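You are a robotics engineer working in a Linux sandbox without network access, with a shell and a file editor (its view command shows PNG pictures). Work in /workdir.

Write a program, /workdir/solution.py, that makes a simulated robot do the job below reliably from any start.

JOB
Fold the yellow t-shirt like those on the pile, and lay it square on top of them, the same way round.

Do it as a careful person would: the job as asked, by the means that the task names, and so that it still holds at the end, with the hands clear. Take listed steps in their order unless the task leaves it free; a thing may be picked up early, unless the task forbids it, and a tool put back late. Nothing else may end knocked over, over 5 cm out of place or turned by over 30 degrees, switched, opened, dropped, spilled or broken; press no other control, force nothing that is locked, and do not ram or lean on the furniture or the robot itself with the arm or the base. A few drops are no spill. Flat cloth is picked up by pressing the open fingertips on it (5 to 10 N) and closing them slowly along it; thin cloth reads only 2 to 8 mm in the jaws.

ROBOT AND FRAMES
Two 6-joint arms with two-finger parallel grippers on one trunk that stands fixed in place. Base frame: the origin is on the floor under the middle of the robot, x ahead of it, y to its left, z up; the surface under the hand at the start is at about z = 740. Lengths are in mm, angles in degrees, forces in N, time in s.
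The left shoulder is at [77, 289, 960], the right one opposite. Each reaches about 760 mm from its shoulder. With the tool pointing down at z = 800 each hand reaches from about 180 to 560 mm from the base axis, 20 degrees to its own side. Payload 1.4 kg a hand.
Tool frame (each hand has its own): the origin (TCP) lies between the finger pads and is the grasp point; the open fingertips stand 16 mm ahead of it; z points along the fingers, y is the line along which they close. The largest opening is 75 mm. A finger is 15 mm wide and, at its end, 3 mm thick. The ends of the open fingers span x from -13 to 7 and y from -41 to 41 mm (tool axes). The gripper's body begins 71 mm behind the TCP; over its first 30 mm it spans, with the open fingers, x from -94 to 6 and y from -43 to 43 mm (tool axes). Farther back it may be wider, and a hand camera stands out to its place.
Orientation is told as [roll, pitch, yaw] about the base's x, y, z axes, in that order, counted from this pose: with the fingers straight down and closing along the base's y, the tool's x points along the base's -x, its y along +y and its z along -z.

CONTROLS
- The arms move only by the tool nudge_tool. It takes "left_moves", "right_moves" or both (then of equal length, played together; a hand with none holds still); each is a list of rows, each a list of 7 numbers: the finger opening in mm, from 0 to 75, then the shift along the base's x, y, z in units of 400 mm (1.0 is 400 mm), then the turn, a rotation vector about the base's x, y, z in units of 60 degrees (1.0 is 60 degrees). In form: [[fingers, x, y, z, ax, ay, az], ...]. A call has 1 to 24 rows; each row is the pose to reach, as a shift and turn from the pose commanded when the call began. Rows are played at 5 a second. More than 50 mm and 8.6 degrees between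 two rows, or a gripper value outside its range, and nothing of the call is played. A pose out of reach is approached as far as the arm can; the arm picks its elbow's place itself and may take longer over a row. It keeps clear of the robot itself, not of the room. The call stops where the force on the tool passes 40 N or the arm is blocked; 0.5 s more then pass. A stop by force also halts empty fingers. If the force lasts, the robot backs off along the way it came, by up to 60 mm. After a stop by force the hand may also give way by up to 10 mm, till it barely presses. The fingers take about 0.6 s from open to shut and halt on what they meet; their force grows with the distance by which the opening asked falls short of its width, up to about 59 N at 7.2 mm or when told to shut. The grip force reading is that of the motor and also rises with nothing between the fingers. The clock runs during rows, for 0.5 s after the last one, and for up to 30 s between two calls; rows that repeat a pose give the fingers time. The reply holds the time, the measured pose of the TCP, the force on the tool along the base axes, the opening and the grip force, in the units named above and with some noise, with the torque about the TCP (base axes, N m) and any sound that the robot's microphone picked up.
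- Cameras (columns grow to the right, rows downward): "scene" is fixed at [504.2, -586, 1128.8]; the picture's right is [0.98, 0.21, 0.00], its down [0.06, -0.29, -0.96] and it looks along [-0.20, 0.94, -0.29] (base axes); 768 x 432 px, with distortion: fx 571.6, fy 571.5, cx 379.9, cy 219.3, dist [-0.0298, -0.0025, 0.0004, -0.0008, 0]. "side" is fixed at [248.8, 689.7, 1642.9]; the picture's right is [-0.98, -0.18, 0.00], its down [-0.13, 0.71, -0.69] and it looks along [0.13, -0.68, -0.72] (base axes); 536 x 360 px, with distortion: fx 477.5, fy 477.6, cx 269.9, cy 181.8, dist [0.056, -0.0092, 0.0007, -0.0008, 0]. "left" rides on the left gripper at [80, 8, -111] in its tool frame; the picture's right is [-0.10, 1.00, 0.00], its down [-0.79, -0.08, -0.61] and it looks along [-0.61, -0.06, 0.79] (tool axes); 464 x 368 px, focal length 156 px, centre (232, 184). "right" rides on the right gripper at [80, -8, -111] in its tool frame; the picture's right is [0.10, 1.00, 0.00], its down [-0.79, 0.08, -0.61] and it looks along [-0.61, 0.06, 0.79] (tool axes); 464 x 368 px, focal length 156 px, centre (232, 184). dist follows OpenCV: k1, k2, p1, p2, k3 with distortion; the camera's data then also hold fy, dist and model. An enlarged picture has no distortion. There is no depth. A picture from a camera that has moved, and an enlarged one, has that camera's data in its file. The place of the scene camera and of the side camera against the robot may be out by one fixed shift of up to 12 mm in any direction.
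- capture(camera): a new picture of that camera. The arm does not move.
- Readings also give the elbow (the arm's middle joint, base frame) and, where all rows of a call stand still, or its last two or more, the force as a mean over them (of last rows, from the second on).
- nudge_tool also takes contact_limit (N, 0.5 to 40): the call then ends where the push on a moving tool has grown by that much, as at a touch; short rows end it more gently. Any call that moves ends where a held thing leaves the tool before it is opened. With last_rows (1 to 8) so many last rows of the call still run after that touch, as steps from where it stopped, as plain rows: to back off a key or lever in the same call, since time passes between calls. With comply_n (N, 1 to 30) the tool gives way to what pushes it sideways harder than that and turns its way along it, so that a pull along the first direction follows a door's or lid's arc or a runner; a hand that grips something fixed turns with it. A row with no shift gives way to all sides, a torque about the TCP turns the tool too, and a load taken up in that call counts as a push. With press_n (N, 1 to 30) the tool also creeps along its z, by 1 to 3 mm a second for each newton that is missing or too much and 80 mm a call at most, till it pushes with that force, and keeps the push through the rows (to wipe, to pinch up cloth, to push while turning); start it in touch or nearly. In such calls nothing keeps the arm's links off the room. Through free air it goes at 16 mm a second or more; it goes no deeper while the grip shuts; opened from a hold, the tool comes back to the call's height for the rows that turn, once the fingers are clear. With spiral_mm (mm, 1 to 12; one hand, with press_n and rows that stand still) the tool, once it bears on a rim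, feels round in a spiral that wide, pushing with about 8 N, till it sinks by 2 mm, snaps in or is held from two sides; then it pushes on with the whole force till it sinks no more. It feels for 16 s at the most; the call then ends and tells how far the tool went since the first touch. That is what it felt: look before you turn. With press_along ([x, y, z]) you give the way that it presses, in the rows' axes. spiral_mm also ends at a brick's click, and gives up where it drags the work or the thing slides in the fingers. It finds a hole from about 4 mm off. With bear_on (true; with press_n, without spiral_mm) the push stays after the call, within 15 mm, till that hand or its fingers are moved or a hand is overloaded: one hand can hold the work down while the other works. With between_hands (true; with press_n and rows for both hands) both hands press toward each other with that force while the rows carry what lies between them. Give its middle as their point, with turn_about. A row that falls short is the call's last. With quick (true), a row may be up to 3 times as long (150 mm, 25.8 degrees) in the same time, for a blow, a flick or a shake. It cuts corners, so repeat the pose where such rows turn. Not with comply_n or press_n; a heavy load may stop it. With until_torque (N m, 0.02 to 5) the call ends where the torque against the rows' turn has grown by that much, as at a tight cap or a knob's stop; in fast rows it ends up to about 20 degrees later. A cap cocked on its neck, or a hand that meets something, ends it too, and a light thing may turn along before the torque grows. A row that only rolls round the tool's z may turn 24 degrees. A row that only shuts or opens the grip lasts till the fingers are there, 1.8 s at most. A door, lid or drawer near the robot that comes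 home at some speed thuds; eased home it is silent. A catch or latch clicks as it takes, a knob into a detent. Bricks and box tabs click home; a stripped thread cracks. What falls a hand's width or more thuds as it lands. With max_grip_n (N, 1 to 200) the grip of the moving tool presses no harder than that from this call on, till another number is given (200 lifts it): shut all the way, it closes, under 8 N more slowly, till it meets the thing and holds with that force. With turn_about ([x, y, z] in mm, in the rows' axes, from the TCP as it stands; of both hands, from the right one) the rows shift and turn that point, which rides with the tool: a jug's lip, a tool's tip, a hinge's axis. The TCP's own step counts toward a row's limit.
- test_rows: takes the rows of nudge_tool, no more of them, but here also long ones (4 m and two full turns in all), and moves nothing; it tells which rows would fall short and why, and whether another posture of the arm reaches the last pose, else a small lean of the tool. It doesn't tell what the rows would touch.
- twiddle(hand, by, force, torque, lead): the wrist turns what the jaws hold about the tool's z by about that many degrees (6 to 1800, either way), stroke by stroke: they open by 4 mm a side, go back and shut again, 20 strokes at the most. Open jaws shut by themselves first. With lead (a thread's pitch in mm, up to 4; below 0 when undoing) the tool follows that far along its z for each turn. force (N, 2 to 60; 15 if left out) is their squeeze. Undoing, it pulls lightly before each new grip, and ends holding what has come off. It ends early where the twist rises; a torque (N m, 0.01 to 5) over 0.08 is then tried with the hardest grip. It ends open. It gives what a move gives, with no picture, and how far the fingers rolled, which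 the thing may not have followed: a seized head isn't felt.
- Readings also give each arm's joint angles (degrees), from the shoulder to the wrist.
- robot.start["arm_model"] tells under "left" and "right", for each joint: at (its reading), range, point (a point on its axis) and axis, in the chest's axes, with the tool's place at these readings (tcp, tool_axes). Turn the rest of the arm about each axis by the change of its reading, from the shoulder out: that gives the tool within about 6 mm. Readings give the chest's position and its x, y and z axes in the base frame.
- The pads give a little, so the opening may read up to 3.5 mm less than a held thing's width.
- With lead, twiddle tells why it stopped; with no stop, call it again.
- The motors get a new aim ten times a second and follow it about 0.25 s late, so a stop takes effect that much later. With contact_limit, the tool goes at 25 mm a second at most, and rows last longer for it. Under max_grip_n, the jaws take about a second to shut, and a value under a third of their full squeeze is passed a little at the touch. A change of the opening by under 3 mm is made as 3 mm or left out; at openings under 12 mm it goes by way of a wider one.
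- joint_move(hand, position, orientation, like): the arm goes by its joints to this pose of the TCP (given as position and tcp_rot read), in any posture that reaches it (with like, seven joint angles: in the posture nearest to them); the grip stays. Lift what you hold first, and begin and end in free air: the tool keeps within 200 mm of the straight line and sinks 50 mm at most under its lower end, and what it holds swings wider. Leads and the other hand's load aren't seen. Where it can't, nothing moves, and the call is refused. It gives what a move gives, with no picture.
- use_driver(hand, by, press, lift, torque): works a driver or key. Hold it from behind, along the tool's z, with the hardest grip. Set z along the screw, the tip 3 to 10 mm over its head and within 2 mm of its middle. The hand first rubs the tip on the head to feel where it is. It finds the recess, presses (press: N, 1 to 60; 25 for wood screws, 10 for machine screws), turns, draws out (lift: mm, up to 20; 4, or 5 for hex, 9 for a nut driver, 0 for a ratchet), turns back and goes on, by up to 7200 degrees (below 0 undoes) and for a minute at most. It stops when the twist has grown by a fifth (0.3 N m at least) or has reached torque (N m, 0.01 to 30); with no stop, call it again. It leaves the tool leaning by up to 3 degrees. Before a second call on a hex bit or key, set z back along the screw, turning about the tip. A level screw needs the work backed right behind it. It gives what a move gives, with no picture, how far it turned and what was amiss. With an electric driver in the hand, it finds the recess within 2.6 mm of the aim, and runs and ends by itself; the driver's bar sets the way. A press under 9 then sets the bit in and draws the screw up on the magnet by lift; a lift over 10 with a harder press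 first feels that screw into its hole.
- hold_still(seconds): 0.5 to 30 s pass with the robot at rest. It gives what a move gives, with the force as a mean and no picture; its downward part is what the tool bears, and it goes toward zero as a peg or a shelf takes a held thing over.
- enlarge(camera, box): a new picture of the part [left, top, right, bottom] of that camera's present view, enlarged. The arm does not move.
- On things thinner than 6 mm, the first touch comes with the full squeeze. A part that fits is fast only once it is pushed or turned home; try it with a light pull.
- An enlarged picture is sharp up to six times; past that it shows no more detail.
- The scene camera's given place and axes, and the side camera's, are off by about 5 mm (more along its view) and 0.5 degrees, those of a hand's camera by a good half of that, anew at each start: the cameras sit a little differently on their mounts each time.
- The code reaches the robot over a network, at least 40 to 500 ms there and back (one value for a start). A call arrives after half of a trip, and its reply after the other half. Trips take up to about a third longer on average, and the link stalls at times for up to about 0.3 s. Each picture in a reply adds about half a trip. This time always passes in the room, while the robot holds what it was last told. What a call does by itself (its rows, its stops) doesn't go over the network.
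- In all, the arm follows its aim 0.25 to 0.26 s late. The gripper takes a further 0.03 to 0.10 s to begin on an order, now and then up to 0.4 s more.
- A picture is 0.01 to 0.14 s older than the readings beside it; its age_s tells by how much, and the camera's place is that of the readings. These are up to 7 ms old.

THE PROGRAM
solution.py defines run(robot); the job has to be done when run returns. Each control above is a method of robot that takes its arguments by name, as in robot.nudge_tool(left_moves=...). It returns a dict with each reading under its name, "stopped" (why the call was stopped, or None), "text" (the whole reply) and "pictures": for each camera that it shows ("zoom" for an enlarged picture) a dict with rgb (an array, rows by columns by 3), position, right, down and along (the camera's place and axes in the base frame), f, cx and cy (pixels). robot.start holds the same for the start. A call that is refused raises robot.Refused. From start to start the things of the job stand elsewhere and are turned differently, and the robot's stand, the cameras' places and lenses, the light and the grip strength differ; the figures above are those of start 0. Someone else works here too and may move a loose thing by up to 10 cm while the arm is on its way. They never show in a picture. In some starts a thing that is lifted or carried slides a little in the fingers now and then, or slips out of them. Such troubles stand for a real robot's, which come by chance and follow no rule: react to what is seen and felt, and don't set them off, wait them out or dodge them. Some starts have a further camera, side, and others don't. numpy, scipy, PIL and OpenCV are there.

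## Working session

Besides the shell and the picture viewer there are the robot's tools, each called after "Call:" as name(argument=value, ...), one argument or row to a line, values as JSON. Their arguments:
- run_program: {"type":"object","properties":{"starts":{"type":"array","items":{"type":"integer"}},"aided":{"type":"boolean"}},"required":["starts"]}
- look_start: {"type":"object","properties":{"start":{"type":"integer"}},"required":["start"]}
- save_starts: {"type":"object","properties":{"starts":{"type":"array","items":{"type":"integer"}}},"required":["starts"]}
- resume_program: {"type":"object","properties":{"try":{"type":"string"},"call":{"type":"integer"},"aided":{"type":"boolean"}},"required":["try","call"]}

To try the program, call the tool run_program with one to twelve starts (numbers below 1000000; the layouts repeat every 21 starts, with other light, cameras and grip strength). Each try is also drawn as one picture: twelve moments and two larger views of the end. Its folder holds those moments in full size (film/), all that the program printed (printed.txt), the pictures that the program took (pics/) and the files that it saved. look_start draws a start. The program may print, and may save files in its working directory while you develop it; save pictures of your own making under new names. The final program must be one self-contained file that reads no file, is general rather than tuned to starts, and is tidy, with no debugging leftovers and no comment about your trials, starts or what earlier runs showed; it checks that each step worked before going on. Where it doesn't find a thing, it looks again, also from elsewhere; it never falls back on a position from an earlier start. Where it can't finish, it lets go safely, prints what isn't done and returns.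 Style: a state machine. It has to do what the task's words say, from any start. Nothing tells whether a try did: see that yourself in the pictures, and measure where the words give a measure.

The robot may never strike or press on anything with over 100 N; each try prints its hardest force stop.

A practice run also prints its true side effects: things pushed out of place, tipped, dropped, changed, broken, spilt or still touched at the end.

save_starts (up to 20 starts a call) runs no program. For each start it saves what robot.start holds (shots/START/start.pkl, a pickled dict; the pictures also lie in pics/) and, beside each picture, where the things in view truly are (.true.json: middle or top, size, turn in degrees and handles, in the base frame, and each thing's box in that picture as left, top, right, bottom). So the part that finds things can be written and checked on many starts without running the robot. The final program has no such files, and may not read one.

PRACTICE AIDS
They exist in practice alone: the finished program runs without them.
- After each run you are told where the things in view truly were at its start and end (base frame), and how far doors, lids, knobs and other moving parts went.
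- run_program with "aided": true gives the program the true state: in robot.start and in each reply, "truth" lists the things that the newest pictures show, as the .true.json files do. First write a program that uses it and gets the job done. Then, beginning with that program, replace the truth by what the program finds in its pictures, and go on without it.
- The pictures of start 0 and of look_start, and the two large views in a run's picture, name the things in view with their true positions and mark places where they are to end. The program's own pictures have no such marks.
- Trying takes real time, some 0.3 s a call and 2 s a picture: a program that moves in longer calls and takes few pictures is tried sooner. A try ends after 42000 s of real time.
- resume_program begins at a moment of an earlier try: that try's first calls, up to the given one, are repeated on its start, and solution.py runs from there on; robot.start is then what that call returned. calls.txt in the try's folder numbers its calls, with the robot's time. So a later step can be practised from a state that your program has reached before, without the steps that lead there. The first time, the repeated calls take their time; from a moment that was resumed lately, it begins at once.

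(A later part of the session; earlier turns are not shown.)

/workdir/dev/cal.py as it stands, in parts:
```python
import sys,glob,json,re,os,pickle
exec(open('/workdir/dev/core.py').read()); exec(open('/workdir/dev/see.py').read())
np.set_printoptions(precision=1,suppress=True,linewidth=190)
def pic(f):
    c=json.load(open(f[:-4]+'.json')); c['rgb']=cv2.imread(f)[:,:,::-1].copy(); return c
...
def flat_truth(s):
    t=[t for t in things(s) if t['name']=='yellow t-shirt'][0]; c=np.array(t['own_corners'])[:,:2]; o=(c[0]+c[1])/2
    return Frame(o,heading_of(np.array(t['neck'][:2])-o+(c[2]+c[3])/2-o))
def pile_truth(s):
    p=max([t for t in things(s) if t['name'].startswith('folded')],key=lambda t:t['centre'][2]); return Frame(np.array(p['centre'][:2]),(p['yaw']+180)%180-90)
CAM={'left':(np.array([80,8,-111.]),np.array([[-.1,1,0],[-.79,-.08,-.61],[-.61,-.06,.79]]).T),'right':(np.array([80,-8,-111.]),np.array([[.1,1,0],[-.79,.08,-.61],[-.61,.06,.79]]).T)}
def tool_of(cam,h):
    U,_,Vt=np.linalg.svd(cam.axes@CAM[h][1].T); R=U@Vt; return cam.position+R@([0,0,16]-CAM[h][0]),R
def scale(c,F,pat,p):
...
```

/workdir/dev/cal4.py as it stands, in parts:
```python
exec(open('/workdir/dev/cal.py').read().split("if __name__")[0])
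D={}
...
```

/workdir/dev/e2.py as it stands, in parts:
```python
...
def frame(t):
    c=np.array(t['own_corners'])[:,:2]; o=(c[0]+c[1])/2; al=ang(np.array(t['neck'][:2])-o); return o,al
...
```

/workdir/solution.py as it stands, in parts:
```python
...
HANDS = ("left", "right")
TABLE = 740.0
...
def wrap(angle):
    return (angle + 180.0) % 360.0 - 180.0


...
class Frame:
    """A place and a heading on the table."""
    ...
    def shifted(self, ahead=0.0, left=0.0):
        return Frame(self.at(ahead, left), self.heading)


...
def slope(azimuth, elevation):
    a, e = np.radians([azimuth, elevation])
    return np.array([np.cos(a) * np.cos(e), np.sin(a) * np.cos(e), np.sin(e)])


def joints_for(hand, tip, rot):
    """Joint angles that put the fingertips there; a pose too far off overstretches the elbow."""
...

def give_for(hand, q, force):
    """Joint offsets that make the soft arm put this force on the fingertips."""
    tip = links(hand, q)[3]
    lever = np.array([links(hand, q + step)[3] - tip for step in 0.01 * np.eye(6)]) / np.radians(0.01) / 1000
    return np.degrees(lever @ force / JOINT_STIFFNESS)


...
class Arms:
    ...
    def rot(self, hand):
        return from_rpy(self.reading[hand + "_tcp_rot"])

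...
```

```bash
cd /workdir; cp dev/see.py dev/see0.py; sed -i 's#dev/see.py#dev/see0.py#' dev/cal.py; python3 - <<'E'
s=open('dev/core.py').read()
s=s.replace('''def give_for(''','''def wrist_axes(hand, tip, rot):
    """The axes about which the wrist's three joints turn the tool."""
    azimuth = joints_for(hand, tip, rot)[0]
    pitch = slope(azimuth + 90, 0)
    sway = np.cross(rot[:, 2], pitch)
    return np.column_stack([pitch, sway / np.linalg.norm(sway), rot[:, 2]])


def give_for(''')
open('dev/core.py','w').write(s)
E
cat > dev/see.py <<'E'


# ------------------------------------------------------------------ shapes

class Pattern:
    """A flat shape's outline and printed dots in its own frame (ahead = toward the collar)."""

    def __init__(self, half_outline, dots, height, firm=None):
        half = np.array(half_outline, float)
        self.outline = np.vstack([half, half[::-1] * [1, -1]])
        self.dots, self.height, self.firm = np.array(dots, float), height, firm
        self.radius = np.linalg.norm(half, axis=1).max()

    def to_outline(self, points):
        """Distance to the outline, negative inside."""
        sides = np.roll(self.outline, -1, 0) - self.outline
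        rel = points[:, None] - self.outline
        along = np.clip((rel * sides).sum(-1) / np.maximum((sides * sides).sum(-1), 1e-9), 0, 1)
        distance = np.linalg.norm(rel - along[..., None] * sides, axis=-1).min(1)
        spans = (rel[..., 1] > 0) != (rel[..., 1] > sides[:, 1])
        ahead = (rel[..., 0] * sides[:, 1] - rel[..., 1] * sides[:, 0]) * sides[:, 1] < 0
        return np.where((spans & ahead).sum(1) % 2, -distance, distance)

    def to_dots(self, points):
        return (np.linalg.norm(points[:, None] - self.dots[:, :2], axis=-1) - self.dots[:, 2]).min(1)

    def distance(self, points):
        """Distance to the yellow part, negative inside."""
        return np.maximum(self.to_outline(points), -self.to_dots(points))

    def expected(self, points):
        """+1 where the shape is yellow, below 0 on its dots and just outside it."""
        outside = self.to_outline(points)
        return np.where(self.to_dots(points) < 0, -3.0, np.where(outside < 0, 1.0, -1.0 * (outside < 30)))

    def keeps_shape(self, points):
        """Which points lie in the part that does not crumple."""
        return np.ones(len(points), bool) if self.firm is None else np.all(np.abs(points) < self.firm, axis=1)


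FOLD_AT = 216.0
SHIRT_EDGE = np.array([[0, 166.3], [262, 165.3], [247, 203.7], [336, 260], [391, 165.7], [432, 64.6],
                       [442, 55.6], [431.5, 31], [428.3, 0]])
SHIRT_DOTS = np.array([[279.7, 24.2, 33.3], [305.7, -23.6, 23.7], [258.4, -32.8, 15.0], [331.6, 15.4, 11.7]])
FLAT = Pattern(SHIRT_EDGE - [FOLD_AT, 0], SHIRT_DOTS - [FOLD_AT, 0, 0], 3.0)
HALF_LENGTH = (442 - FOLD_AT) / 2
HALVED = Pattern(np.vstack([[FOLD_AT + 2, 166], [262, 166], [300, 215], [345, 215], SHIRT_EDGE[4:]]) - [FOLD_AT + HALF_LENGTH, 0],
                 SHIRT_DOTS - [FOLD_AT + HALF_LENGTH, 0, 0], 12.0, firm=[150, 115])
PILE = Pattern([[-108, 0], [-108, 72], [-95, 87], [90, 88], [100, 64], [110, 54], [100, 25], [98, 0]],
               SHIRT_DOTS - [329, 0, 0], 40.0)


# ------------------------------------------------------------------ vision

class View:
    """A hand camera's picture, sorted into yellow cloth, the robot's dark parts and the rest."""

    def __init__(self, hand, picture, tip, rot):
        self.hand, self.tip, self.wrist = hand, tip, wrist_axes(hand, tip, rot)
        self.position = np.array(picture["position"], float)
        self.axes = np.column_stack([picture["right"], picture["down"], picture["along"]])
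        self.focal, self.centre = picture["f"], np.array([picture["cx"], picture["cy"]]) - 0.5
        rgb = cv2.GaussianBlur(np.asarray(picture["rgb"], np.float32), (0, 0), 0.7)
        red, green, blue = np.moveaxis(rgb, -1, 0)
        tint, light = np.minimum(red, 1.2 * green) - blue, rgb.max(-1)
        core = ndimage.binary_opening((tint > 0.42 * light + 6) & (green > 0.62 * red))
        high, low = ndimage.maximum_filter(tint * core, 7), np.minimum(ndimage.minimum_filter(tint, 7), 0)
        self.tint = (tint - low) / np.maximum(high - low, 1) * ndimage.binary_dilation(core, iterations=3)
        self.yellow = core | (self.tint > 0.5)
        usual = np.median(light[core]) if core.any() else 120.0
        self.dark = ndimage.binary_dilation((light < 0.45 * usual) & ~self.yellow, iterations=2)

    def camera(self, offsets, error=np.zeros(6)):
        """Place and axes of the camera, given the wrist's offsets and this picture's own error."""
        turn = Rotation.from_rotvec(self.wrist @ offsets + error[:3], degrees=True).as_matrix()
        return self.tip + turn @ (self.position - self.tip) + error[3:6], turn @ self.axes

    def ground(self, camera, pixels, height):
        position, turn = camera
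        rays = np.column_stack([(pixels - self.centre) / self.focal, np.ones(len(pixels))]) @ turn.T
        return position[:2] + rays[:, :2] * (TABLE + height - position[2]) / np.minimum(rays[:, 2:], -0.05)

    def evidence(self, camera, xy, height):
        """For a grid of places: +1 where the picture shows yellow, -1 where it does not, 0 where it cannot tell."""
        position, turn = camera
        local = (np.dstack([xy, np.full(xy.shape[:2], TABLE + height)]) - position) @ turn
        pixels = np.clip(self.centre + self.focal * local[..., :2] / np.maximum(local[..., 2:], 1e-3), -9, 9999)
        picture = np.where(self.yellow, 1, np.where(self.dark, 0, -1)).astype(np.float32)
        return cv2.remap(picture, pixels.astype(np.float32), None, cv2.INTER_LINEAR)

    def border(self):
        """Pixels, to a fraction, where the cloth ends on something other than the robot."""
        points = []
        for down, right in ((1, 0), (0, 1)):
            rows, cols = np.nonzero(np.diff(self.yellow, axis=right))
            a, b = self.tint[rows, cols], self.tint[rows + down, cols + right]
            good = ((a > 0.5) != (b > 0.5)) & ~self.dark[rows, cols] & ~self.dark[rows + down, cols + right]
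            part = (0.5 - a[good]) / (b - a)[good]
            points.append(np.column_stack([cols[good] + part * right, rows[good] + part * down]))
        return np.vstack(points)


def grid(first, second):
    return np.dstack(np.meshgrid(first, second, indexing="ij"))


def descend(residuals, x, rounds):
    """Gauss-Newton steps; returns the solution and the Jacobian there."""
    for _ in range(rounds):
        r = residuals(x)
        jacobian = np.array([residuals(x + step) - r for step in 0.02 * np.eye(len(x))]).T / 0.02
        x = x - np.linalg.lstsq(jacobian, r, rcond=None)[0]
    return x, jacobian


class Eyes:
    """Finds the shapes in the hand cameras' pictures and learns how far each wrist is off its readings."""

    CELL = 6.0
    TABLE_GRID = grid(np.arange(0, 1000, CELL), np.arange(-850, 750, CELL))
    PICTURE_ERROR = np.array([0.5, 0.5, 0.5, 3.0, 3.0, 4.0, 0.4])  # turn, shift, blur of the edges

    def __init__(self):
        self.offsets, self.certainty = np.zeros(6), np.eye(6) / 3.0

    @staticmethod
    def of_hand(offsets, hand):
        return offsets.reshape(2, 3)[HANDS.index(hand)]

    def camera(self, view):
        return view.camera(self.of_hand(self.offsets, view.hand))

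    def search(self, views, pattern, covered=None):
        """The pose at which the pattern suits any one of the pictures best, and how well (1 at most)."""
        reach = np.ceil((pattern.radius + 30) / self.CELL)
        cells = grid(*2 * [np.arange(-reach, reach + 1) * self.CELL])
        maps = [v.evidence(self.camera(v), self.TABLE_GRID, pattern.height) for v in views]
        if covered is not None:
            maps = [np.where(covered(self.TABLE_GRID), np.minimum(m, 0), m) for m in maps]
        best = None, -1.0
        for heading in range(-180, 180, 8):
            stencil = pattern.expected(Frame(np.zeros(2), heading).local(cells).reshape(-1, 2))
            stencil = (stencil / np.abs(stencil).sum()).reshape(cells.shape[:2]).astype(np.float32)
            for evidence in maps:
                scores = cv2.filter2D(evidence, -1, stencil, borderType=cv2.BORDER_CONSTANT)
                if scores.max() > best[1]:
                    best = Frame(self.TABLE_GRID.reshape(-1, 2)[scores.argmax()], float(heading)), scores.max()
        return best

    def fit(self, views, pattern, frame, learn=True):
        """Fits the pattern to the cloth's edges; returns its pose and the share of edge points that agree."""
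        borders = [v.border() for v in views]

        def places(x, i, pixels):
            camera = views[i].camera(self.of_hand(x[3:9], views[i].hand), x[9 + 7 * i:])
            return Frame(x[:2], x[2]).local(views[i].ground(camera, pixels, pattern.height))

        def choose(x, i, gate):
            local = places(x, i, borders[i])
            pixels = borders[i][(np.abs(pattern.distance(local)) < gate) & pattern.keeps_shape(local)]
            pixels = pixels[::len(pixels) // 200 + 1]
            miss, across, down = (pattern.distance(places(x, i, pixels + d)) for d in ([0, 0], [0.3, 0], [0, 0.3]))
            per_pixel = np.maximum(np.hypot(across - miss, down - miss) / 0.3, 0.7)
            return pixels, per_pixel, 0.8 / np.sqrt(1 + (miss / np.maximum(gate / 5, 0.5 * per_pixel)) ** 2)

        def residuals(x):
            edges = [weight * (pattern.distance(places(x, i, pixels)) / per_pixel - x[15 + 7 * i])
                     for i, (pixels, per_pixel, weight) in enumerate(chosen)]
            return np.concatenate(edges + [(x[:3] - start[:3]) / 100, self.certainty @ (x[3:9] - self.offsets),
                                           (x[9:].reshape(-1, 7) / self.PICTURE_ERROR).ravel()])

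        x = start = np.r_[frame.origin, frame.heading, self.offsets, np.zeros(7 * len(views))]
        for gate in (45, 35, 25, 18, 12, 8, 8):
            chosen = [choose(x, i, gate) for i in range(len(views))]
            x, jacobian = descend(residuals, x, 1)
        misses = np.concatenate([pattern.distance(places(x, i, choose(x, i, 25)[0])) for i in range(len(views))])
        agreement = np.mean(np.abs(misses) < 5) if len(misses) > 60 else 0.0
        if learn and agreement > 0.85:
            spread = np.linalg.inv(jacobian.T @ jacobian)[3:9, 3:9]
            self.offsets, self.certainty = x[3:9], np.linalg.cholesky(np.linalg.inv(spread)).T
        self.last = x
        return Frame(x[:2], wrap(x[2])), agreement
E
cat > dev/vt.py <<'E'
import sys,glob,json,re,os,pickle,time
exec(open('/workdir/dev/core.py').read()); exec(open('/workdir/dev/see.py').read())
np.set_printoptions(precision=1,suppress=True,linewidth=190)
src=open('/workdir/dev/cal.py').read(); exec(src[src.index('def pic'):src.index('def tool_of')])
def view(f):
    h='left' if 'left' in os.path.basename(f) else 'right'; p=pic(f); ax=np.column_stack([p['right'],p['down'],p['along']])
    U,_,Vt=np.linalg.svd(ax@CAM[h][1].T); R=U@Vt; return View(h,p,np.array(p['position'])+R@([0,0,16]-CAM[h][0]),R)
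def err(F,T): return np.r_[T.local(F.origin),wrap(F.heading-T.heading)]
E
cat > dev/vt1.py <<'E'
exec(open('/workdir/dev/vt.py').read())
for s in map(int,sys.argv[1:]):
    E=Eyes(); d=f'runs/011_start{s}/pics/'; t=time.time()
    V=[view(f) for f in sorted(glob.glob(d+'00[0-3]_[lr]*.png'))]; T=flat_truth(s).shifted(FOLD_AT)
    F,sc=E.search(V,FLAT); t1=time.time(); G,ag=E.fit(V,FLAT,F); t2=time.time()
    cov=lambda g:(FLAT.to_outline(G.local(g).reshape(-1,2))<10).reshape(g.shape[:2])
    P,sp=E.search(V,PILE,cov); TP=pile_truth(s)
    print(s,'search',err(F,T),'%.2f'%sc,'fit',err(G,T),'%.2f'%ag,'off',E.offsets,'t %.1f %.1f'%(t1-t,t2-t1),'| pile',err(P,TP),'%.2f'%sp,end=' ')
    v=[view(sorted(glob.glob(d+'02?_right.png'))[0])]; P,sp=E.search(v,PILE); Q,ag=E.fit(v,PILE,P,False); print('| near',err(P,TP),'%.2f'%sp,err(Q,TP),'%.2f'%ag)
    np.save(f'/tmp/pp{s}.npy',TP.local(v[0].ground(E.camera(v[0]),v[0].border(),40)))
E
(python3 dev/vt1.py 0 1 2 3 4 5 > /tmp/a1 & python3 dev/vt1.py 7 9 11 15 16 20 > /tmp/a2; wait); cat /tmp/a1 /tmp/a2
```

```text
0 search [  6.9 -26.7   1. ] 0.81 fit [ 5.  -7.7 -1.1] 0.81 off [0. 0. 0. 0. 0. 0.] t 1.6 1.0 | pile [  0.  -33.1   3. ] 0.61 | near [-17.    1.3   3. ] 0.83 [ 4.1  5.  -0. ] 0.99
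1 search [  6.4 -16.6  -5.7] 0.84 fit [-3.6 -3.3  0.5] 0.99 off [ 2.1  1.4  2.9 -0.5  0.6 -4.7] t 1.3 0.8 | pile [-4.3  2.8 -2. ] 0.73 | near [-6.5 -2.8 -2. ] 0.85 [-3.5  1.5  0.4] 0.96
2 search [-2.2  0.5  1.5] 0.88 fit [-3.1  2.5 -0.3] 1.00 off [ 0.1  0.1  1.2  2.  -0.3  1.1] t 1.3 0.8 | pile [-4.4 17.3  4. ] 0.81 | near [-9.2  6.3  4. ] 0.84 [-4.5  3.   0.6] 0.99
3 search [-9.   1.4  3.4] 0.90 fit [-4.2  7.3  1. ] 1.00 off [-0.7  1.7  3.   2.5  1.1  3.8] t 1.3 2.2 | pile [2.3 6.6 1. ] 0.74 | near [-5.3  2.9  1. ] 0.85 [-5.9  3.9  0.7] 0.98
4 search [-12.1   0.7  -2.9] 0.81 fit [ 1.  -2.3 -0.2] 0.99 off [ 4.   1.8  1.  -0.8 -1.3  1. ] t 1.3 2.2 | pile [0.2 9.4 3. ] 0.81 | near [-3.1  4.4  3. ] 0.84 [0.1 5.7 0.3] 0.99
5 search [-14.6   0.6   1.7] 0.80 fit [-1.3 10.6 -0.7] 0.93 off [-1.1  1.5 -0.   3.7 -0.6 -2.4] t 1.3 2.2 | pile [-17.9  19.4  -2. ] 0.75 | near [-0.9  6.  -2. ] 0.86 [-1.6  8.5 -1.2] 0.89
7 search [ -7.9 -22.2   2.7] 0.77 fit [ 0.3 -1.8 -0.1] 1.00 off [-1.6 -1.1 -0.8 -1.6  1.   0.4] t 1.6 0.8 | pile [-4.5 -0.  -1. ] 0.77 | near [-9.8 -2.8 -1. ] 0.87 [-7.3  1.1 -1. ] 0.96
9 search [-2.9 -8.2 -1. ] 0.82 fit [-4.2 -3.3  1.1] 1.00 off [ 2.7  1.6 -1.6 -0.8  0.7 -1.4] t 1.3 1.0 | pile [0.3 4.  0. ] 0.76 | near [-11.7   4.8   0. ] 0.81 [-3.9  2.7  0.5] 0.90
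11 search [-3.7 -7.3 -2.1] 0.84 fit [-2.7  1.1  0.1] 1.00 off [ 0.9  0.8 -0.1  3.  -0.3  2.8] t 1.3 0.9 | pile [-3.4  7.9  0. ] 0.78 | near [-4.7  2.   0. ] 0.86 [-2.7  2.2  0.2] 0.88
15 search [-14.   -1.3  -2.2] 0.82 fit [-0.8 -2.1 -0.9] 1.00 off [-3.5  0.2  0.9 -1.1 -0.2  1.3] t 1.3 2.2 | pile [-14.9   5.7  -1. ] 0.69 | near [-7.2  9.2 -1. ] 0.86 [-4.1  7.9 -0.8] 0.94
16 search [23.4 -7.3  2. ] 0.83 fit [ 2.3 -1.3  1. ] 1.00 off [ 2.6 -1.2  0.1  0.4  1.  -2.4] t 1.3 2.3 | pile [-4. 15.  2.] 0.79 | near [-3.2  1.6  2. ] 0.85 [-2.4  7.   0.6] 0.96
20 search [ 0.9 15.8  1. ] 0.78 fit [-1.8  4.  -0.4] 1.00 off [-3.2 -2.7  0.4  0.6 -2.  -0.6] t 1.3 2.3 | pile [-12.6   5.9   1. ] 0.71 | near [-6.1  0.5  1. ] 0.86 [-6.2  3.2  0.6] 0.92
```

```bash
cd /workdir; ls dev runs | head -150; wc -l dev/*.py; cat dev/mk.sh
```

```text
dev:
a7.py
a7b.py
a7c.py
cal.py
cal2.py
cal3.py
cal4.py
cal5.py
cc.py
core.py
cr.py
dbg.py
e1.py
e2.py
e3.py
e4.py
e5.py
e6.py
e7.py
ex.py
fake.py
fin.py
geo.py
kin.py
lib0.py
m_right.png
m_scene.png
m_side.png
mid.py
mk.sh
mont.py
pm.py
rv.py
rw.py
s1.py
s2.py
s3.py
s4.py
see.py
see0.py
summ.py
t.png
t2.png
vt.py
vt1.py

runs:
002_start1
004_start0
005_start0
006_start0
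006_start1
006_start14
006_start7
007_start0
007_start1
007_start2
007_start3
007_start4
007_start5
008_start0
008_start1
008_start10
008_start11
008_start2
008_start3
008_start4
008_start5
008_start6
008_start7
008_start8
008_start9
009_start0
009_start1
009_start11
009_start12
009_start14
009_start17
009_start3
009_start4
009_start5
009_start7
009_start8
009_start9
010_start0
010_start11
010_start14
010_start17
010_start2
010_start20
010_start3
010_start4
010_start5
010_start7
010_start8
010_start9
011_start0
011_start1
011_start11
011_start15
011_start16
011_start2
011_start20
011_start3
011_start4
011_start5
011_start7
011_start9
   19 dev/a7.py
   58 dev/a7b.py
    3 dev/a7c.py
   40 dev/cal.py
   13 dev/cal2.py
   17 dev/cal3.py
   11 dev/cal4.py
   19 dev/cal5.py
   17 dev/cc.py
  279 dev/core.py
   15 dev/cr.py
   20 dev/dbg.py
   14 dev/e1.py
   67 dev/e2.py
   29 dev/e3.py
   38 dev/e4.py
   59 dev/e5.py
   50 dev/e6.py
   78 dev/e7.py
   31 dev/ex.py
   41 dev/fake.py
   14 dev/fin.py
   25 dev/geo.py
   46 dev/kin.py
  103 dev/lib0.py
   85 dev/mid.py
   13 dev/mont.py
   16 dev/pm.py
   11 dev/rv.py
   17 dev/rw.py
   25 dev/s1.py
   20 dev/s2.py
   48 dev/s3.py
   25 dev/s4.py
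  182 dev/see.py
   85 dev/see0.py
   12 dev/summ.py
    8 dev/vt.py
   10 dev/vt1.py
 1663 total
#!/bin/sh
cat "$@" > /workdir/solution.py; python3 -m py_compile /workdir/solution.py; date
```

```bash
cd /workdir; cat dev/core.py
```

```text
from dataclasses import dataclass, replace

import cv2
import numpy as np
from scipy import ndimage
from scipy.optimize import least_squares
from scipy.spatial.transform import Rotation

HANDS = ("left", "right")
TABLE = 740.0
UP = np.array([0.0, 0.0, 1.0])


# ---------------------------------------------------------------- geometry

def axes(heading):
    """Unit vectors along a heading and to its left."""
    c, s = np.cos(np.radians(heading)), np.sin(np.radians(heading))
    return np.array([c, s]), np.array([-s, c])


def heading_of(d):
    return float(np.degrees(np.arctan2(d[1], d[0])))


def wrap(angle):
    return (angle + 180.0) % 360.0 - 180.0


def above(xy, height):
    return np.array([xy[0], xy[1], TABLE + height])


def from_rpy(rpy):
    return Rotation.from_euler("xyz", rpy, degrees=True).as_matrix() @ np.diag([-1.0, 1.0, -1.0])


def facing(yaw, forward=0.0):
    """Tool pointing down, turned by yaw, with the fingers leaning forward."""
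    return from_rpy([0.0, -forward, yaw])


def turned(rot, yaw):
    return Rotation.from_euler("z", yaw, degrees=True).as_matrix() @ rot


def leaned(rot, toward, angle):
    """The tool tilted so that its fingers lean toward a level direction."""
    axis = np.cross(-UP, [toward[0], toward[1], 0.0]) / np.hypot(toward[0], toward[1])
    return Rotation.from_rotvec(axis * angle, degrees=True).as_matrix() @ rot


def turn_between(a, b):
    return Rotation.from_matrix(b @ a.T).as_rotvec(degrees=True)


def blend(a, b, t):
    return Rotation.from_rotvec(turn_between(a, b) * t, degrees=True).as_matrix() @ a


@dataclass(frozen=True)
class Frame:
    """A place and a heading on the table."""
    origin: np.ndarray
    heading: float

    def at(self, ahead, left):
        u, v = axes(self.heading)
        return self.origin + np.multiply.outer(ahead, u) + np.multiply.outer(left, v)

    def local(self, xy):
        return (np.asarray(xy)[..., :2] - self.origin) @ np.array(axes(self.heading)).T

    def shifted(self, ahead=0.0, left=0.0):
        return Frame(self.at(ahead, left), self.heading)


# -------------------------------------------------------------- kinematics

SHOULDER = {"left": np.array([60.0, 300.0, 960.0]), "right": np.array([60.0, -300.0, 960.0])}
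UPPER_ARM, FOREARM, WRIST, ELBOW_OFFSET = 264.0, 252.2, 74.0, 13.75
TIP_AHEAD = 16.0
ROLL_LIMIT = 118.0
WRIST_TO_TIP = np.array([44.0, 0.0, 166.3 + TIP_AHEAD])
JOINT_LAG = np.array([0.35, 1.3, 1.05, 1.0, 0.87, 0.9])           # degrees, from friction
JOINT_STIFFNESS = np.array([80.0, 80.0, 60.0, 12.0, 12.0, 12.0])  # N m / rad
CROSSBAR = np.array([[-80.0, -430.0, 805.0], [162.0, 430.0, 862.0]])
TOOL_BALLS = np.array(
    [[0, 25, -16, 12], [0, -25, -16, 12], [88, 0, -137, 22], [45, 0, -136, 12],
     [-44, 0, -146, 34], [-44, 0, -186, 34], [-25, 22, -66, 20], [-25, -22, -66, 20]]
    + [[x, y, -102, 19] for x in (-78, -44, -10) for y in (-27, 27)], float)


def slope(azimuth, elevation):
    a, e = np.radians([azimuth, elevation])
    return np.array([np.cos(a) * np.cos(e), np.sin(a) * np.cos(e), np.sin(e)])


def joints_for(hand, tip, rot):
    """Joint angles that put the fingertips there; a pose too far off overstretches the elbow."""
    wrist = tip - rot @ WRIST_TO_TIP - SHOULDER[hand]
    azimuth, z = heading_of(wrist), rot[:, 2]
    out = slope(azimuth, 0)
    sway = np.degrees(np.arcsin(np.clip(z @ slope(azimuth + 90, 0), -1, 1)))
    down = heading_of([z @ out, -z[2]])
    r, h = (wrist - WRIST * slope(azimuth, -down)) @ np.array([out, UP]).T - [20.0, 0.0]
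    cos_bend = (r * r + h * h - UPPER_ARM ** 2 - FOREARM ** 2) / (2 * UPPER_ARM * FOREARM)
    bend = np.arccos(np.clip(cos_bend, -1, 1)) - 2 * max(cos_bend - 1, 0)
    shoulder = 90 - heading_of([r, h]) - heading_of([UPPER_ARM + FOREARM * np.cos(bend), FOREARM * np.sin(bend)])
    elbow = np.degrees(bend) + ELBOW_OFFSET
    front = slope(azimuth, 90 - down)
    roll = heading_of([-rot[:, 0] @ front, -rot[:, 0] @ np.cross(front, z)])
    return np.array([azimuth, shoulder, elbow, down + 90 - shoulder - elbow, sway, roll])


def links(hand, q):
    """Elbow, end of the forearm, wrist, fingertips and the tool's axes at these joint angles."""
    down = q[1] + q[2] + q[3] - 90
    elbow = SHOULDER[hand] + 20 * slope(q[0], 0) + UPPER_ARM * slope(q[0], 90 - q[1])
    fore = elbow + FOREARM * slope(q[0], 90 - q[1] - q[2] + ELBOW_OFFSET)
    wrist = fore + WRIST * slope(q[0], -down)
    sway, roll = np.radians(q[4:])
    front = slope(q[0], 90 - down)
    z = slope(q[0], -down) * np.cos(sway) + slope(q[0] + 90, 0) * np.sin(sway)
    x = -front * np.cos(roll) - np.cross(front, z) * np.sin(roll)
    rot = np.column_stack([x, np.cross(z, x), z])
    return elbow, fore, wrist, wrist + rot @ WRIST_TO_TIP, rot


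def joint_margins(hand, tip, rot):
    """Degrees left to each joint limit and to a stretched elbow."""
    q = joints_for(hand, tip, rot)
    return np.array([118 - q[1], q[1] + 88, q[2] - ELBOW_OFFSET - 20, 175 - q[2],
                     88 - abs(q[3]), 88 - abs(q[4]), ROLL_LIMIT - abs(q[5])])


def joint_room(hand, tip, rot):
    return joint_margins(hand, tip, rot).min()


def body_balls(hand, tip, rot):
    """Balls (x, y, z, radius) that cover the hand and the forearm."""
    q = joints_for(hand, tip, rot)
    elbow, fore, wrist = links(hand, q)[:3]
    arm = [wrist + 45 * slope(q[0], 180 - q[1] - q[2] - q[3]), (wrist + fore) / 2]
    arm += [elbow + (fore - elbow) * t for t in np.linspace(0, 1, 5)]
    return np.vstack([np.column_stack([tip + TOOL_BALLS[:, :3] @ rot.T, TOOL_BALLS[:, 3]]),
                      np.column_stack([arm, np.full(len(arm), 36.0)])])


def crossbar_gap(balls):
    outside = np.maximum(np.maximum(CROSSBAR[0] - balls[:, :3], balls[:, :3] - CROSSBAR[1]), 0)
    return (np.linalg.norm(outside, axis=1) - balls[:, 3]).min()


def arms_gap(a, b):
    return (np.linalg.norm(a[:, None, :3] - b[None, :, :3], axis=2) - a[:, None, 3] - b[None, :, 3]).min()


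def in_reach(hand, tip, rot, room=5.0):
    """The orientation, rolled back and leaned away from the shoulder as little as it takes to reach the place."""
    limit = ROLL_LIMIT - room - 1
    for angle in range(0, 72, 2):
        tilted = leaned(rot, tip - SHOULDER[hand], angle)
        for _ in range(3):
            roll = joints_for(hand, tip, tilted)[5]
            if abs(roll) <= limit:
                break
            tilted = tilted @ Rotation.from_euler("z", roll - np.clip(roll, -limit, limit), degrees=True).as_matrix()
        if joint_room(hand, tip, tilted) >= room:
            return tilted
    return rot


def wrist_axes(hand, tip, rot):
    """The axes about which the wrist's three joints turn the tool."""
    azimuth = joints_for(hand, tip, rot)[0]
    pitch = slope(azimuth + 90, 0)
    sway = np.cross(rot[:, 2], pitch)
    return np.column_stack([pitch, sway / np.linalg.norm(sway), rot[:, 2]])


def give_for(hand, q, force):
    """Joint offsets that make the soft arm put this force on the fingertips."""
    tip = links(hand, q)[3]
    lever = np.array([links(hand, q + step)[3] - tip for step in 0.01 * np.eye(6)]) / np.radians(0.01) / 1000
    return np.degrees(lever @ force / JOINT_STIFFNESS)


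# -------------------------------------------------------------------- arms

@dataclass(frozen=True)
class Pose:
    """Where the fingertips are to be, their opening and their push on what lies below."""
    tip: np.ndarray
    rot: np.ndarray
    gap: float
    push: float = 0.0

    def toward(self, other, t):
        return Pose(self.tip + (other.tip - self.tip) * t, blend(self.rot, other.rot, t),
                    self.gap + (other.gap - self.gap) * t, self.push + (other.push - self.push) * t)


class Halted(Exception):
    """A move did not run to its end."""


class Arms:
    """Plays paths of fingertip poses, leading each joint by what friction holds it back."""

    def __init__(self, robot):
        self.robot, self.reading = robot, robot.start
        self.pose, self.sent, self.lead = {}, {}, {}
        for hand in HANDS:
            self.adopt(hand, min(self.opening(hand), 75.0))

    def rot(self, hand):
        return from_rpy(self.reading[hand + "_tcp_rot"])

    def tip(self, hand):
        return np.array(self.reading[hand + "_position"]) + TIP_AHEAD * self.rot(hand)[:, 2]

    def opening(self, hand):
        return self.reading[hand + "_finger_gap"]

    def adopt(self, hand, gap):
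        self.pose[hand] = self.sent[hand] = Pose(self.tip(hand), self.rot(hand), gap)
        self.lead[hand] = np.zeros(6)

    def change(self, hand, shift=(0, 0, 0), **fields):
        return replace(self.pose[hand], **{"tip": self.pose[hand].tip + shift, **fields})

    def move(self, paths, step=40.0, turn=6.5, hold=0):
        """paths: for each hand a pose or a list of poses; the hands pass them together."""
        paths = {h: p if isinstance(p, list) else [p] for h, p in paths.items()}
        rows = []
        for goals in zip(*paths.values()):
            legs = {h: (self.pose[h], goal) for h, goal in zip(paths, goals)}
            count = self.row_count(legs, step, turn)
            for k in range(1, count + 1):
                aims = {h: self.aim(h, a.toward(b, k / count)) for h, (a, b) in legs.items()}
                jumps = {h: ((rows[-1] if rows else self.sent)[h], aims[h]) for h in aims}
                parts = self.row_count(jumps, 49.0, 8.5)
                rows += [{h: a.toward(b, j / parts) for h, (a, b) in jumps.items()} for j in range(1, parts + 1)]
        rows += rows[-1:] * hold
        for first in range(0, len(rows), 24):
            self.play(rows[first:first + 24])

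    @staticmethod
    def row_count(legs, step, turn):
        return int(max(1, *(np.ceil(max(np.linalg.norm(tcp(b) - tcp(a)) / step,
                                        np.linalg.norm(turn_between(a.rot, b.rot)) / turn))
                            for a, b in legs.values())))

    def aim(self, hand, pose):
        """The command that brings the hand to this pose from the one before."""
        q = joints_for(hand, pose.tip, pose.rot)
        moved = q - joints_for(hand, self.pose[hand].tip, self.pose[hand].rot)
        self.lead[hand] = np.clip(self.lead[hand] + moved / 0.25, -1, 1)
        self.pose[hand] = pose
        q = q + self.lead[hand] * JOINT_LAG + give_for(hand, q, -pose.push * UP)
        q[2] = max(q[2], ELBOW_OFFSET + 14)
        return Pose(*links(hand, q)[3:], pose.gap)

    def play(self, rows):
        moves = {h + "_moves": [[float(x) for x in (row[h].gap, *(tcp(row[h]) - tcp(self.sent[h])) / 400,
                                                    *turn_between(self.sent[h].rot, row[h].rot) / 60)]
                                for row in rows] for h in rows[0]}
        self.reading = self.robot.nudge_tool(**moves)
        self.sent.update(rows[-1])
        if self.reading["stopped"] or "out of reach" in self.reading["text"]:
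            for hand in rows[0]:
                self.adopt(hand, rows[-1][hand].gap)
            raise Halted(self.reading["stopped"] or "a pose was out of reach")


def tcp(pose):
    return pose.tip - TIP_AHEAD * pose.rot[:, 2]
```

```bash
cd /workdir; cat dev/see.py; cat dev/dbg.py
```

```text
# ------------------------------------------------------------------ shapes

class Pattern:
    """A flat shape's outline and printed dots in its own frame (ahead = toward the collar)."""

    def __init__(self, half_outline, dots, height, firm=None):
        half = np.array(half_outline, float)
        self.outline = np.vstack([half, half[::-1] * [1, -1]])
        self.dots, self.height, self.firm = np.array(dots, float), height, firm
        self.radius = np.linalg.norm(half, axis=1).max()

    def to_outline(self, points):
        """Distance to the outline, negative inside."""
        sides = np.roll(self.outline, -1, 0) - self.outline
        rel = points[:, None] - self.outline
        along = np.clip((rel * sides).sum(-1) / np.maximum((sides * sides).sum(-1), 1e-9), 0, 1)
        distance = np.linalg.norm(rel - along[..., None] * sides, axis=-1).min(1)
        spans = (rel[..., 1] > 0) != (rel[..., 1] > sides[:, 1])
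        ahead = (rel[..., 0] * sides[:, 1] - rel[..., 1] * sides[:, 0]) * sides[:, 1] < 0
        return np.where((spans & ahead).sum(1) % 2, -distance, distance)

    def to_dots(self, points):
        return (np.linalg.norm(points[:, None] - self.dots[:, :2], axis=-1) - self.dots[:, 2]).min(1)

    def distance(self, points):
        """Distance to the yellow part, negative inside."""
        return np.maximum(self.to_outline(points), -self.to_dots(points))

    def expected(self, points):
        """+1 where the shape is yellow, below 0 on its dots and just outside it."""
        outside = self.to_outline(points)
        return np.where(self.to_dots(points) < 0, -3.0, np.where(outside < 0, 1.0, -1.0 * (outside < 30)))

    def keeps_shape(self, points):
        """Which points lie in the part that does not crumple."""
        return np.ones(len(points), bool) if self.firm is None else np.all(np.abs(points) < self.firm, axis=1)


FOLD_AT = 216.0
SHIRT_EDGE = np.array([[0, 166.3], [262, 165.3], [247, 203.7], [336, 260], [391, 165.7], [432, 64.6],
                       [442, 55.6], [431.5, 31], [428.3, 0]])
SHIRT_DOTS = np.array([[279.7, 24.2, 33.3], [305.7, -23.6, 23.7], [258.4, -32.8, 15.0], [331.6, 15.4, 11.7]])
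FLAT = Pattern(SHIRT_EDGE - [FOLD_AT, 0], SHIRT_DOTS - [FOLD_AT, 0, 0], 3.0)
HALF_LENGTH = (442 - FOLD_AT) / 2
HALVED = Pattern(np.vstack([[FOLD_AT + 2, 166], [262, 166], [300, 215], [345, 215], SHIRT_EDGE[4:]]) - [FOLD_AT + HALF_LENGTH, 0],
                 SHIRT_DOTS - [FOLD_AT + HALF_LENGTH, 0, 0], 12.0, firm=[150, 115])
PILE = Pattern([[-108, 0], [-108, 72], [-95, 87], [90, 88], [100, 64], [110, 54], [100, 25], [98, 0]],
               SHIRT_DOTS - [329, 0, 0], 40.0)


# ------------------------------------------------------------------ vision

class View:
    """A hand camera's picture, sorted into yellow cloth, the robot's dark parts and the rest."""

    def __init__(self, hand, picture, tip, rot):
        self.hand, self.tip, self.wrist = hand, tip, wrist_axes(hand, tip, rot)
        self.position = np.array(picture["position"], float)
        self.axes = np.column_stack([picture["right"], picture["down"], picture["along"]])
        self.focal, self.centre = picture["f"], np.array([picture["cx"], picture["cy"]]) - 0.5
        rgb = cv2.GaussianBlur(np.asarray(picture["rgb"], np.float32), (0, 0), 0.7)
        red, green, blue = np.moveaxis(rgb, -1, 0)
        tint, light = np.minimum(red, 1.2 * green) - blue, rgb.max(-1)
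        core = ndimage.binary_opening((tint > 0.42 * light + 6) & (green > 0.62 * red))
        high, low = ndimage.maximum_filter(tint * core, 7), np.minimum(ndimage.minimum_filter(tint, 7), 0)
        self.tint = (tint - low) / np.maximum(high - low, 1) * ndimage.binary_dilation(core, iterations=3)
        self.yellow = core | (self.tint > 0.5)
        usual = np.median(light[core]) if core.any() else 120.0
        self.dark = ndimage.binary_dilation((light < 0.45 * usual) & ~self.yellow, iterations=2)

    def camera(self, offsets, error=np.zeros(6)):
        """Place and axes of the camera, given the wrist's offsets and this picture's own error."""
        turn = Rotation.from_rotvec(self.wrist @ offsets + error[:3], degrees=True).as_matrix()
        return self.tip + turn @ (self.position - self.tip) + error[3:6], turn @ self.axes

    def ground(self, camera, pixels, height):
        position, turn = camera
        rays = np.column_stack([(pixels - self.centre) / self.focal, np.ones(len(pixels))]) @ turn.T
        return position[:2] + rays[:, :2] * (TABLE + height - position[2]) / np.minimum(rays[:, 2:], -0.05)

    def evidence(self, camera, xy, height):
        """For a grid of places: +1 where the picture shows yellow, -1 where it does not, 0 where it cannot tell."""
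        position, turn = camera
        local = (np.dstack([xy, np.full(xy.shape[:2], TABLE + height)]) - position) @ turn
        pixels = np.clip(self.centre + self.focal * local[..., :2] / np.maximum(local[..., 2:], 1e-3), -9, 9999)
        picture = np.where(self.yellow, 1, np.where(self.dark, 0, -1)).astype(np.float32)
        return cv2.remap(picture, pixels.astype(np.float32), None, cv2.INTER_LINEAR)

    def border(self):
        """Pixels, to a fraction, where the cloth ends on something other than the robot."""
        points = []
        for down, right in ((1, 0), (0, 1)):
            rows, cols = np.nonzero(np.diff(self.yellow, axis=right))
            a, b = self.tint[rows, cols], self.tint[rows + down, cols + right]
            good = ((a > 0.5) != (b > 0.5)) & ~self.dark[rows, cols] & ~self.dark[rows + down, cols + right]
            part = (0.5 - a[good]) / (b - a)[good]
            points.append(np.column_stack([cols[good] + part * right, rows[good] + part * down]))
        return np.vstack(points)


def grid(first, second):
    return np.dstack(np.meshgrid(first, second, indexing="ij"))


def descend(residuals, x, rounds):
    """Gauss-Newton steps; returns the solution and the Jacobian there."""
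    for _ in range(rounds):
        r = residuals(x)
        jacobian = np.array([residuals(x + step) - r for step in 0.02 * np.eye(len(x))]).T / 0.02
        x = x - np.linalg.lstsq(jacobian, r, rcond=None)[0]
    return x, jacobian


class Eyes:
    """Finds the shapes in the hand cameras' pictures and learns how far each wrist is off its readings."""

    CELL = 6.0
    TABLE_GRID = grid(np.arange(0, 1000, CELL), np.arange(-850, 750, CELL))
    PICTURE_ERROR = np.array([0.5, 0.5, 0.5, 3.0, 3.0, 4.0, 0.4])  # turn, shift, blur of the edges

    def __init__(self):
        self.offsets, self.certainty = np.zeros(6), np.eye(6) / 3.0

    @staticmethod
    def of_hand(offsets, hand):
        return offsets.reshape(2, 3)[HANDS.index(hand)]

    def camera(self, view):
        return view.camera(self.of_hand(self.offsets, view.hand))

    def search(self, views, pattern, covered=None):
        """The pose at which the pattern suits any one of the pictures best, and how well (1 at most)."""
        reach = np.ceil((pattern.radius + 30) / self.CELL)
        cells = grid(*2 * [np.arange(-reach, reach + 1) * self.CELL])
        maps = [v.evidence(self.camera(v), self.TABLE_GRID, pattern.height) for v in views]
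        if covered is not None:
            maps = [np.where(covered(self.TABLE_GRID), np.minimum(m, 0), m) for m in maps]
        best = None, -1.0
        for heading in range(-180, 180, 8):
            stencil = pattern.expected(Frame(np.zeros(2), heading).local(cells).reshape(-1, 2))
            stencil = (stencil / np.abs(stencil).sum()).reshape(cells.shape[:2]).astype(np.float32)
            for evidence in maps:
                scores = cv2.filter2D(evidence, -1, stencil, borderType=cv2.BORDER_CONSTANT)
                if scores.max() > best[1]:
                    best = Frame(self.TABLE_GRID.reshape(-1, 2)[scores.argmax()], float(heading)), scores.max()
        return best

    def fit(self, views, pattern, frame, learn=True):
        """Fits the pattern to the cloth's edges; returns its pose and the share of edge points that agree."""
        borders = [v.border() for v in views]

        def places(x, i, pixels):
            camera = views[i].camera(self.of_hand(x[3:9], views[i].hand), x[9 + 7 * i:])
            return Frame(x[:2], x[2]).local(views[i].ground(camera, pixels, pattern.height))

        def choose(x, i, gate):
            local = places(x, i, borders[i])
            pixels = borders[i][(np.abs(pattern.distance(local)) < gate) & pattern.keeps_shape(local)]
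            pixels = pixels[::len(pixels) // 200 + 1]
            miss, across, down = (pattern.distance(places(x, i, pixels + d)) for d in ([0, 0], [0.3, 0], [0, 0.3]))
            per_pixel = np.maximum(np.hypot(across - miss, down - miss) / 0.3, 0.7)
            return pixels, per_pixel, 0.8 / np.sqrt(1 + (miss / np.maximum(gate / 5, 0.5 * per_pixel)) ** 2)

        def residuals(x):
            edges = [weight * (pattern.distance(places(x, i, pixels)) / per_pixel - x[15 + 7 * i])
                     for i, (pixels, per_pixel, weight) in enumerate(chosen)]
            return np.concatenate(edges + [(x[:3] - start[:3]) / 100, self.certainty @ (x[3:9] - self.offsets),
                                           (x[9:].reshape(-1, 7) / self.PICTURE_ERROR).ravel()])

        x = start = np.r_[frame.origin, frame.heading, self.offsets, np.zeros(7 * len(views))]
        for gate in (45, 35, 25, 18, 12, 8, 8):
            chosen = [choose(x, i, gate) for i in range(len(views))]
            x, jacobian = descend(residuals, x, 1)
        misses = np.concatenate([pattern.distance(places(x, i, choose(x, i, 25)[0])) for i in range(len(views))])
        agreement = np.mean(np.abs(misses) < 5) if len(misses) > 60 else 0.0
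        if learn and agreement > 0.85:
            spread = np.linalg.inv(jacobian.T @ jacobian)[3:9, 3:9]
            self.offsets, self.certainty = x[3:9], np.linalg.cholesky(np.linalg.inv(spread)).T
        self.last = x
        return Frame(x[:2], wrap(x[2])), agreement
import time,pickle
np.set_printoptions(precision=1,suppress=True,linewidth=170)
T0=[time.time()]
def note(*a):
    with open('log.txt','a') as f: print(*a,file=f)
def log(A,tag,hands=HANDS):
    t=time.time(); L=A.reading; note(f'--- {tag} t={L["time"]} wall {t-T0[0]:.0f}'); T0[0]=t
    for h in hands: note(f"   {h[0]} tip={A.tip(h)} err={A.tip(h)-A.pose[h].tip} F={L.get(h+'_mean force',L[h+'_ft_force'])} gap={A.opening(h)} gf={L[h+'_grip_force']}")
def truth(A,tag=None,name='yellow t-shirt'):
    ts=[t for t in A.reading.get('truth',[]) if t['name']==name]
    if ts and tag: note(tag,{k:v for k,v in ts[-1].items() if k not in('name','corners','box')})
    return ts[-1] if ts else None
def snap(A,*cams):
    for c in cams:
        if c in A.robot.start['pictures'] or c!='side':
            try: r=A.robot.capture(camera=c)
            except A.robot.Refused: continue
            if 'truth' in r: A.reading=dict(A.reading,truth=r['truth'])
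KEYS=[310.6,267.6,353.3,353.8,291.6,305.4,281.7,300.6,281.4,358.3,268.5,330.0,358.6,267.2,314.2,269.9,333.3,308.1,310.8,257.3,262.4]
def layout(robot): return int(np.argmin(np.abs(np.array(KEYS)-robot.start['left_position'][0])))
```

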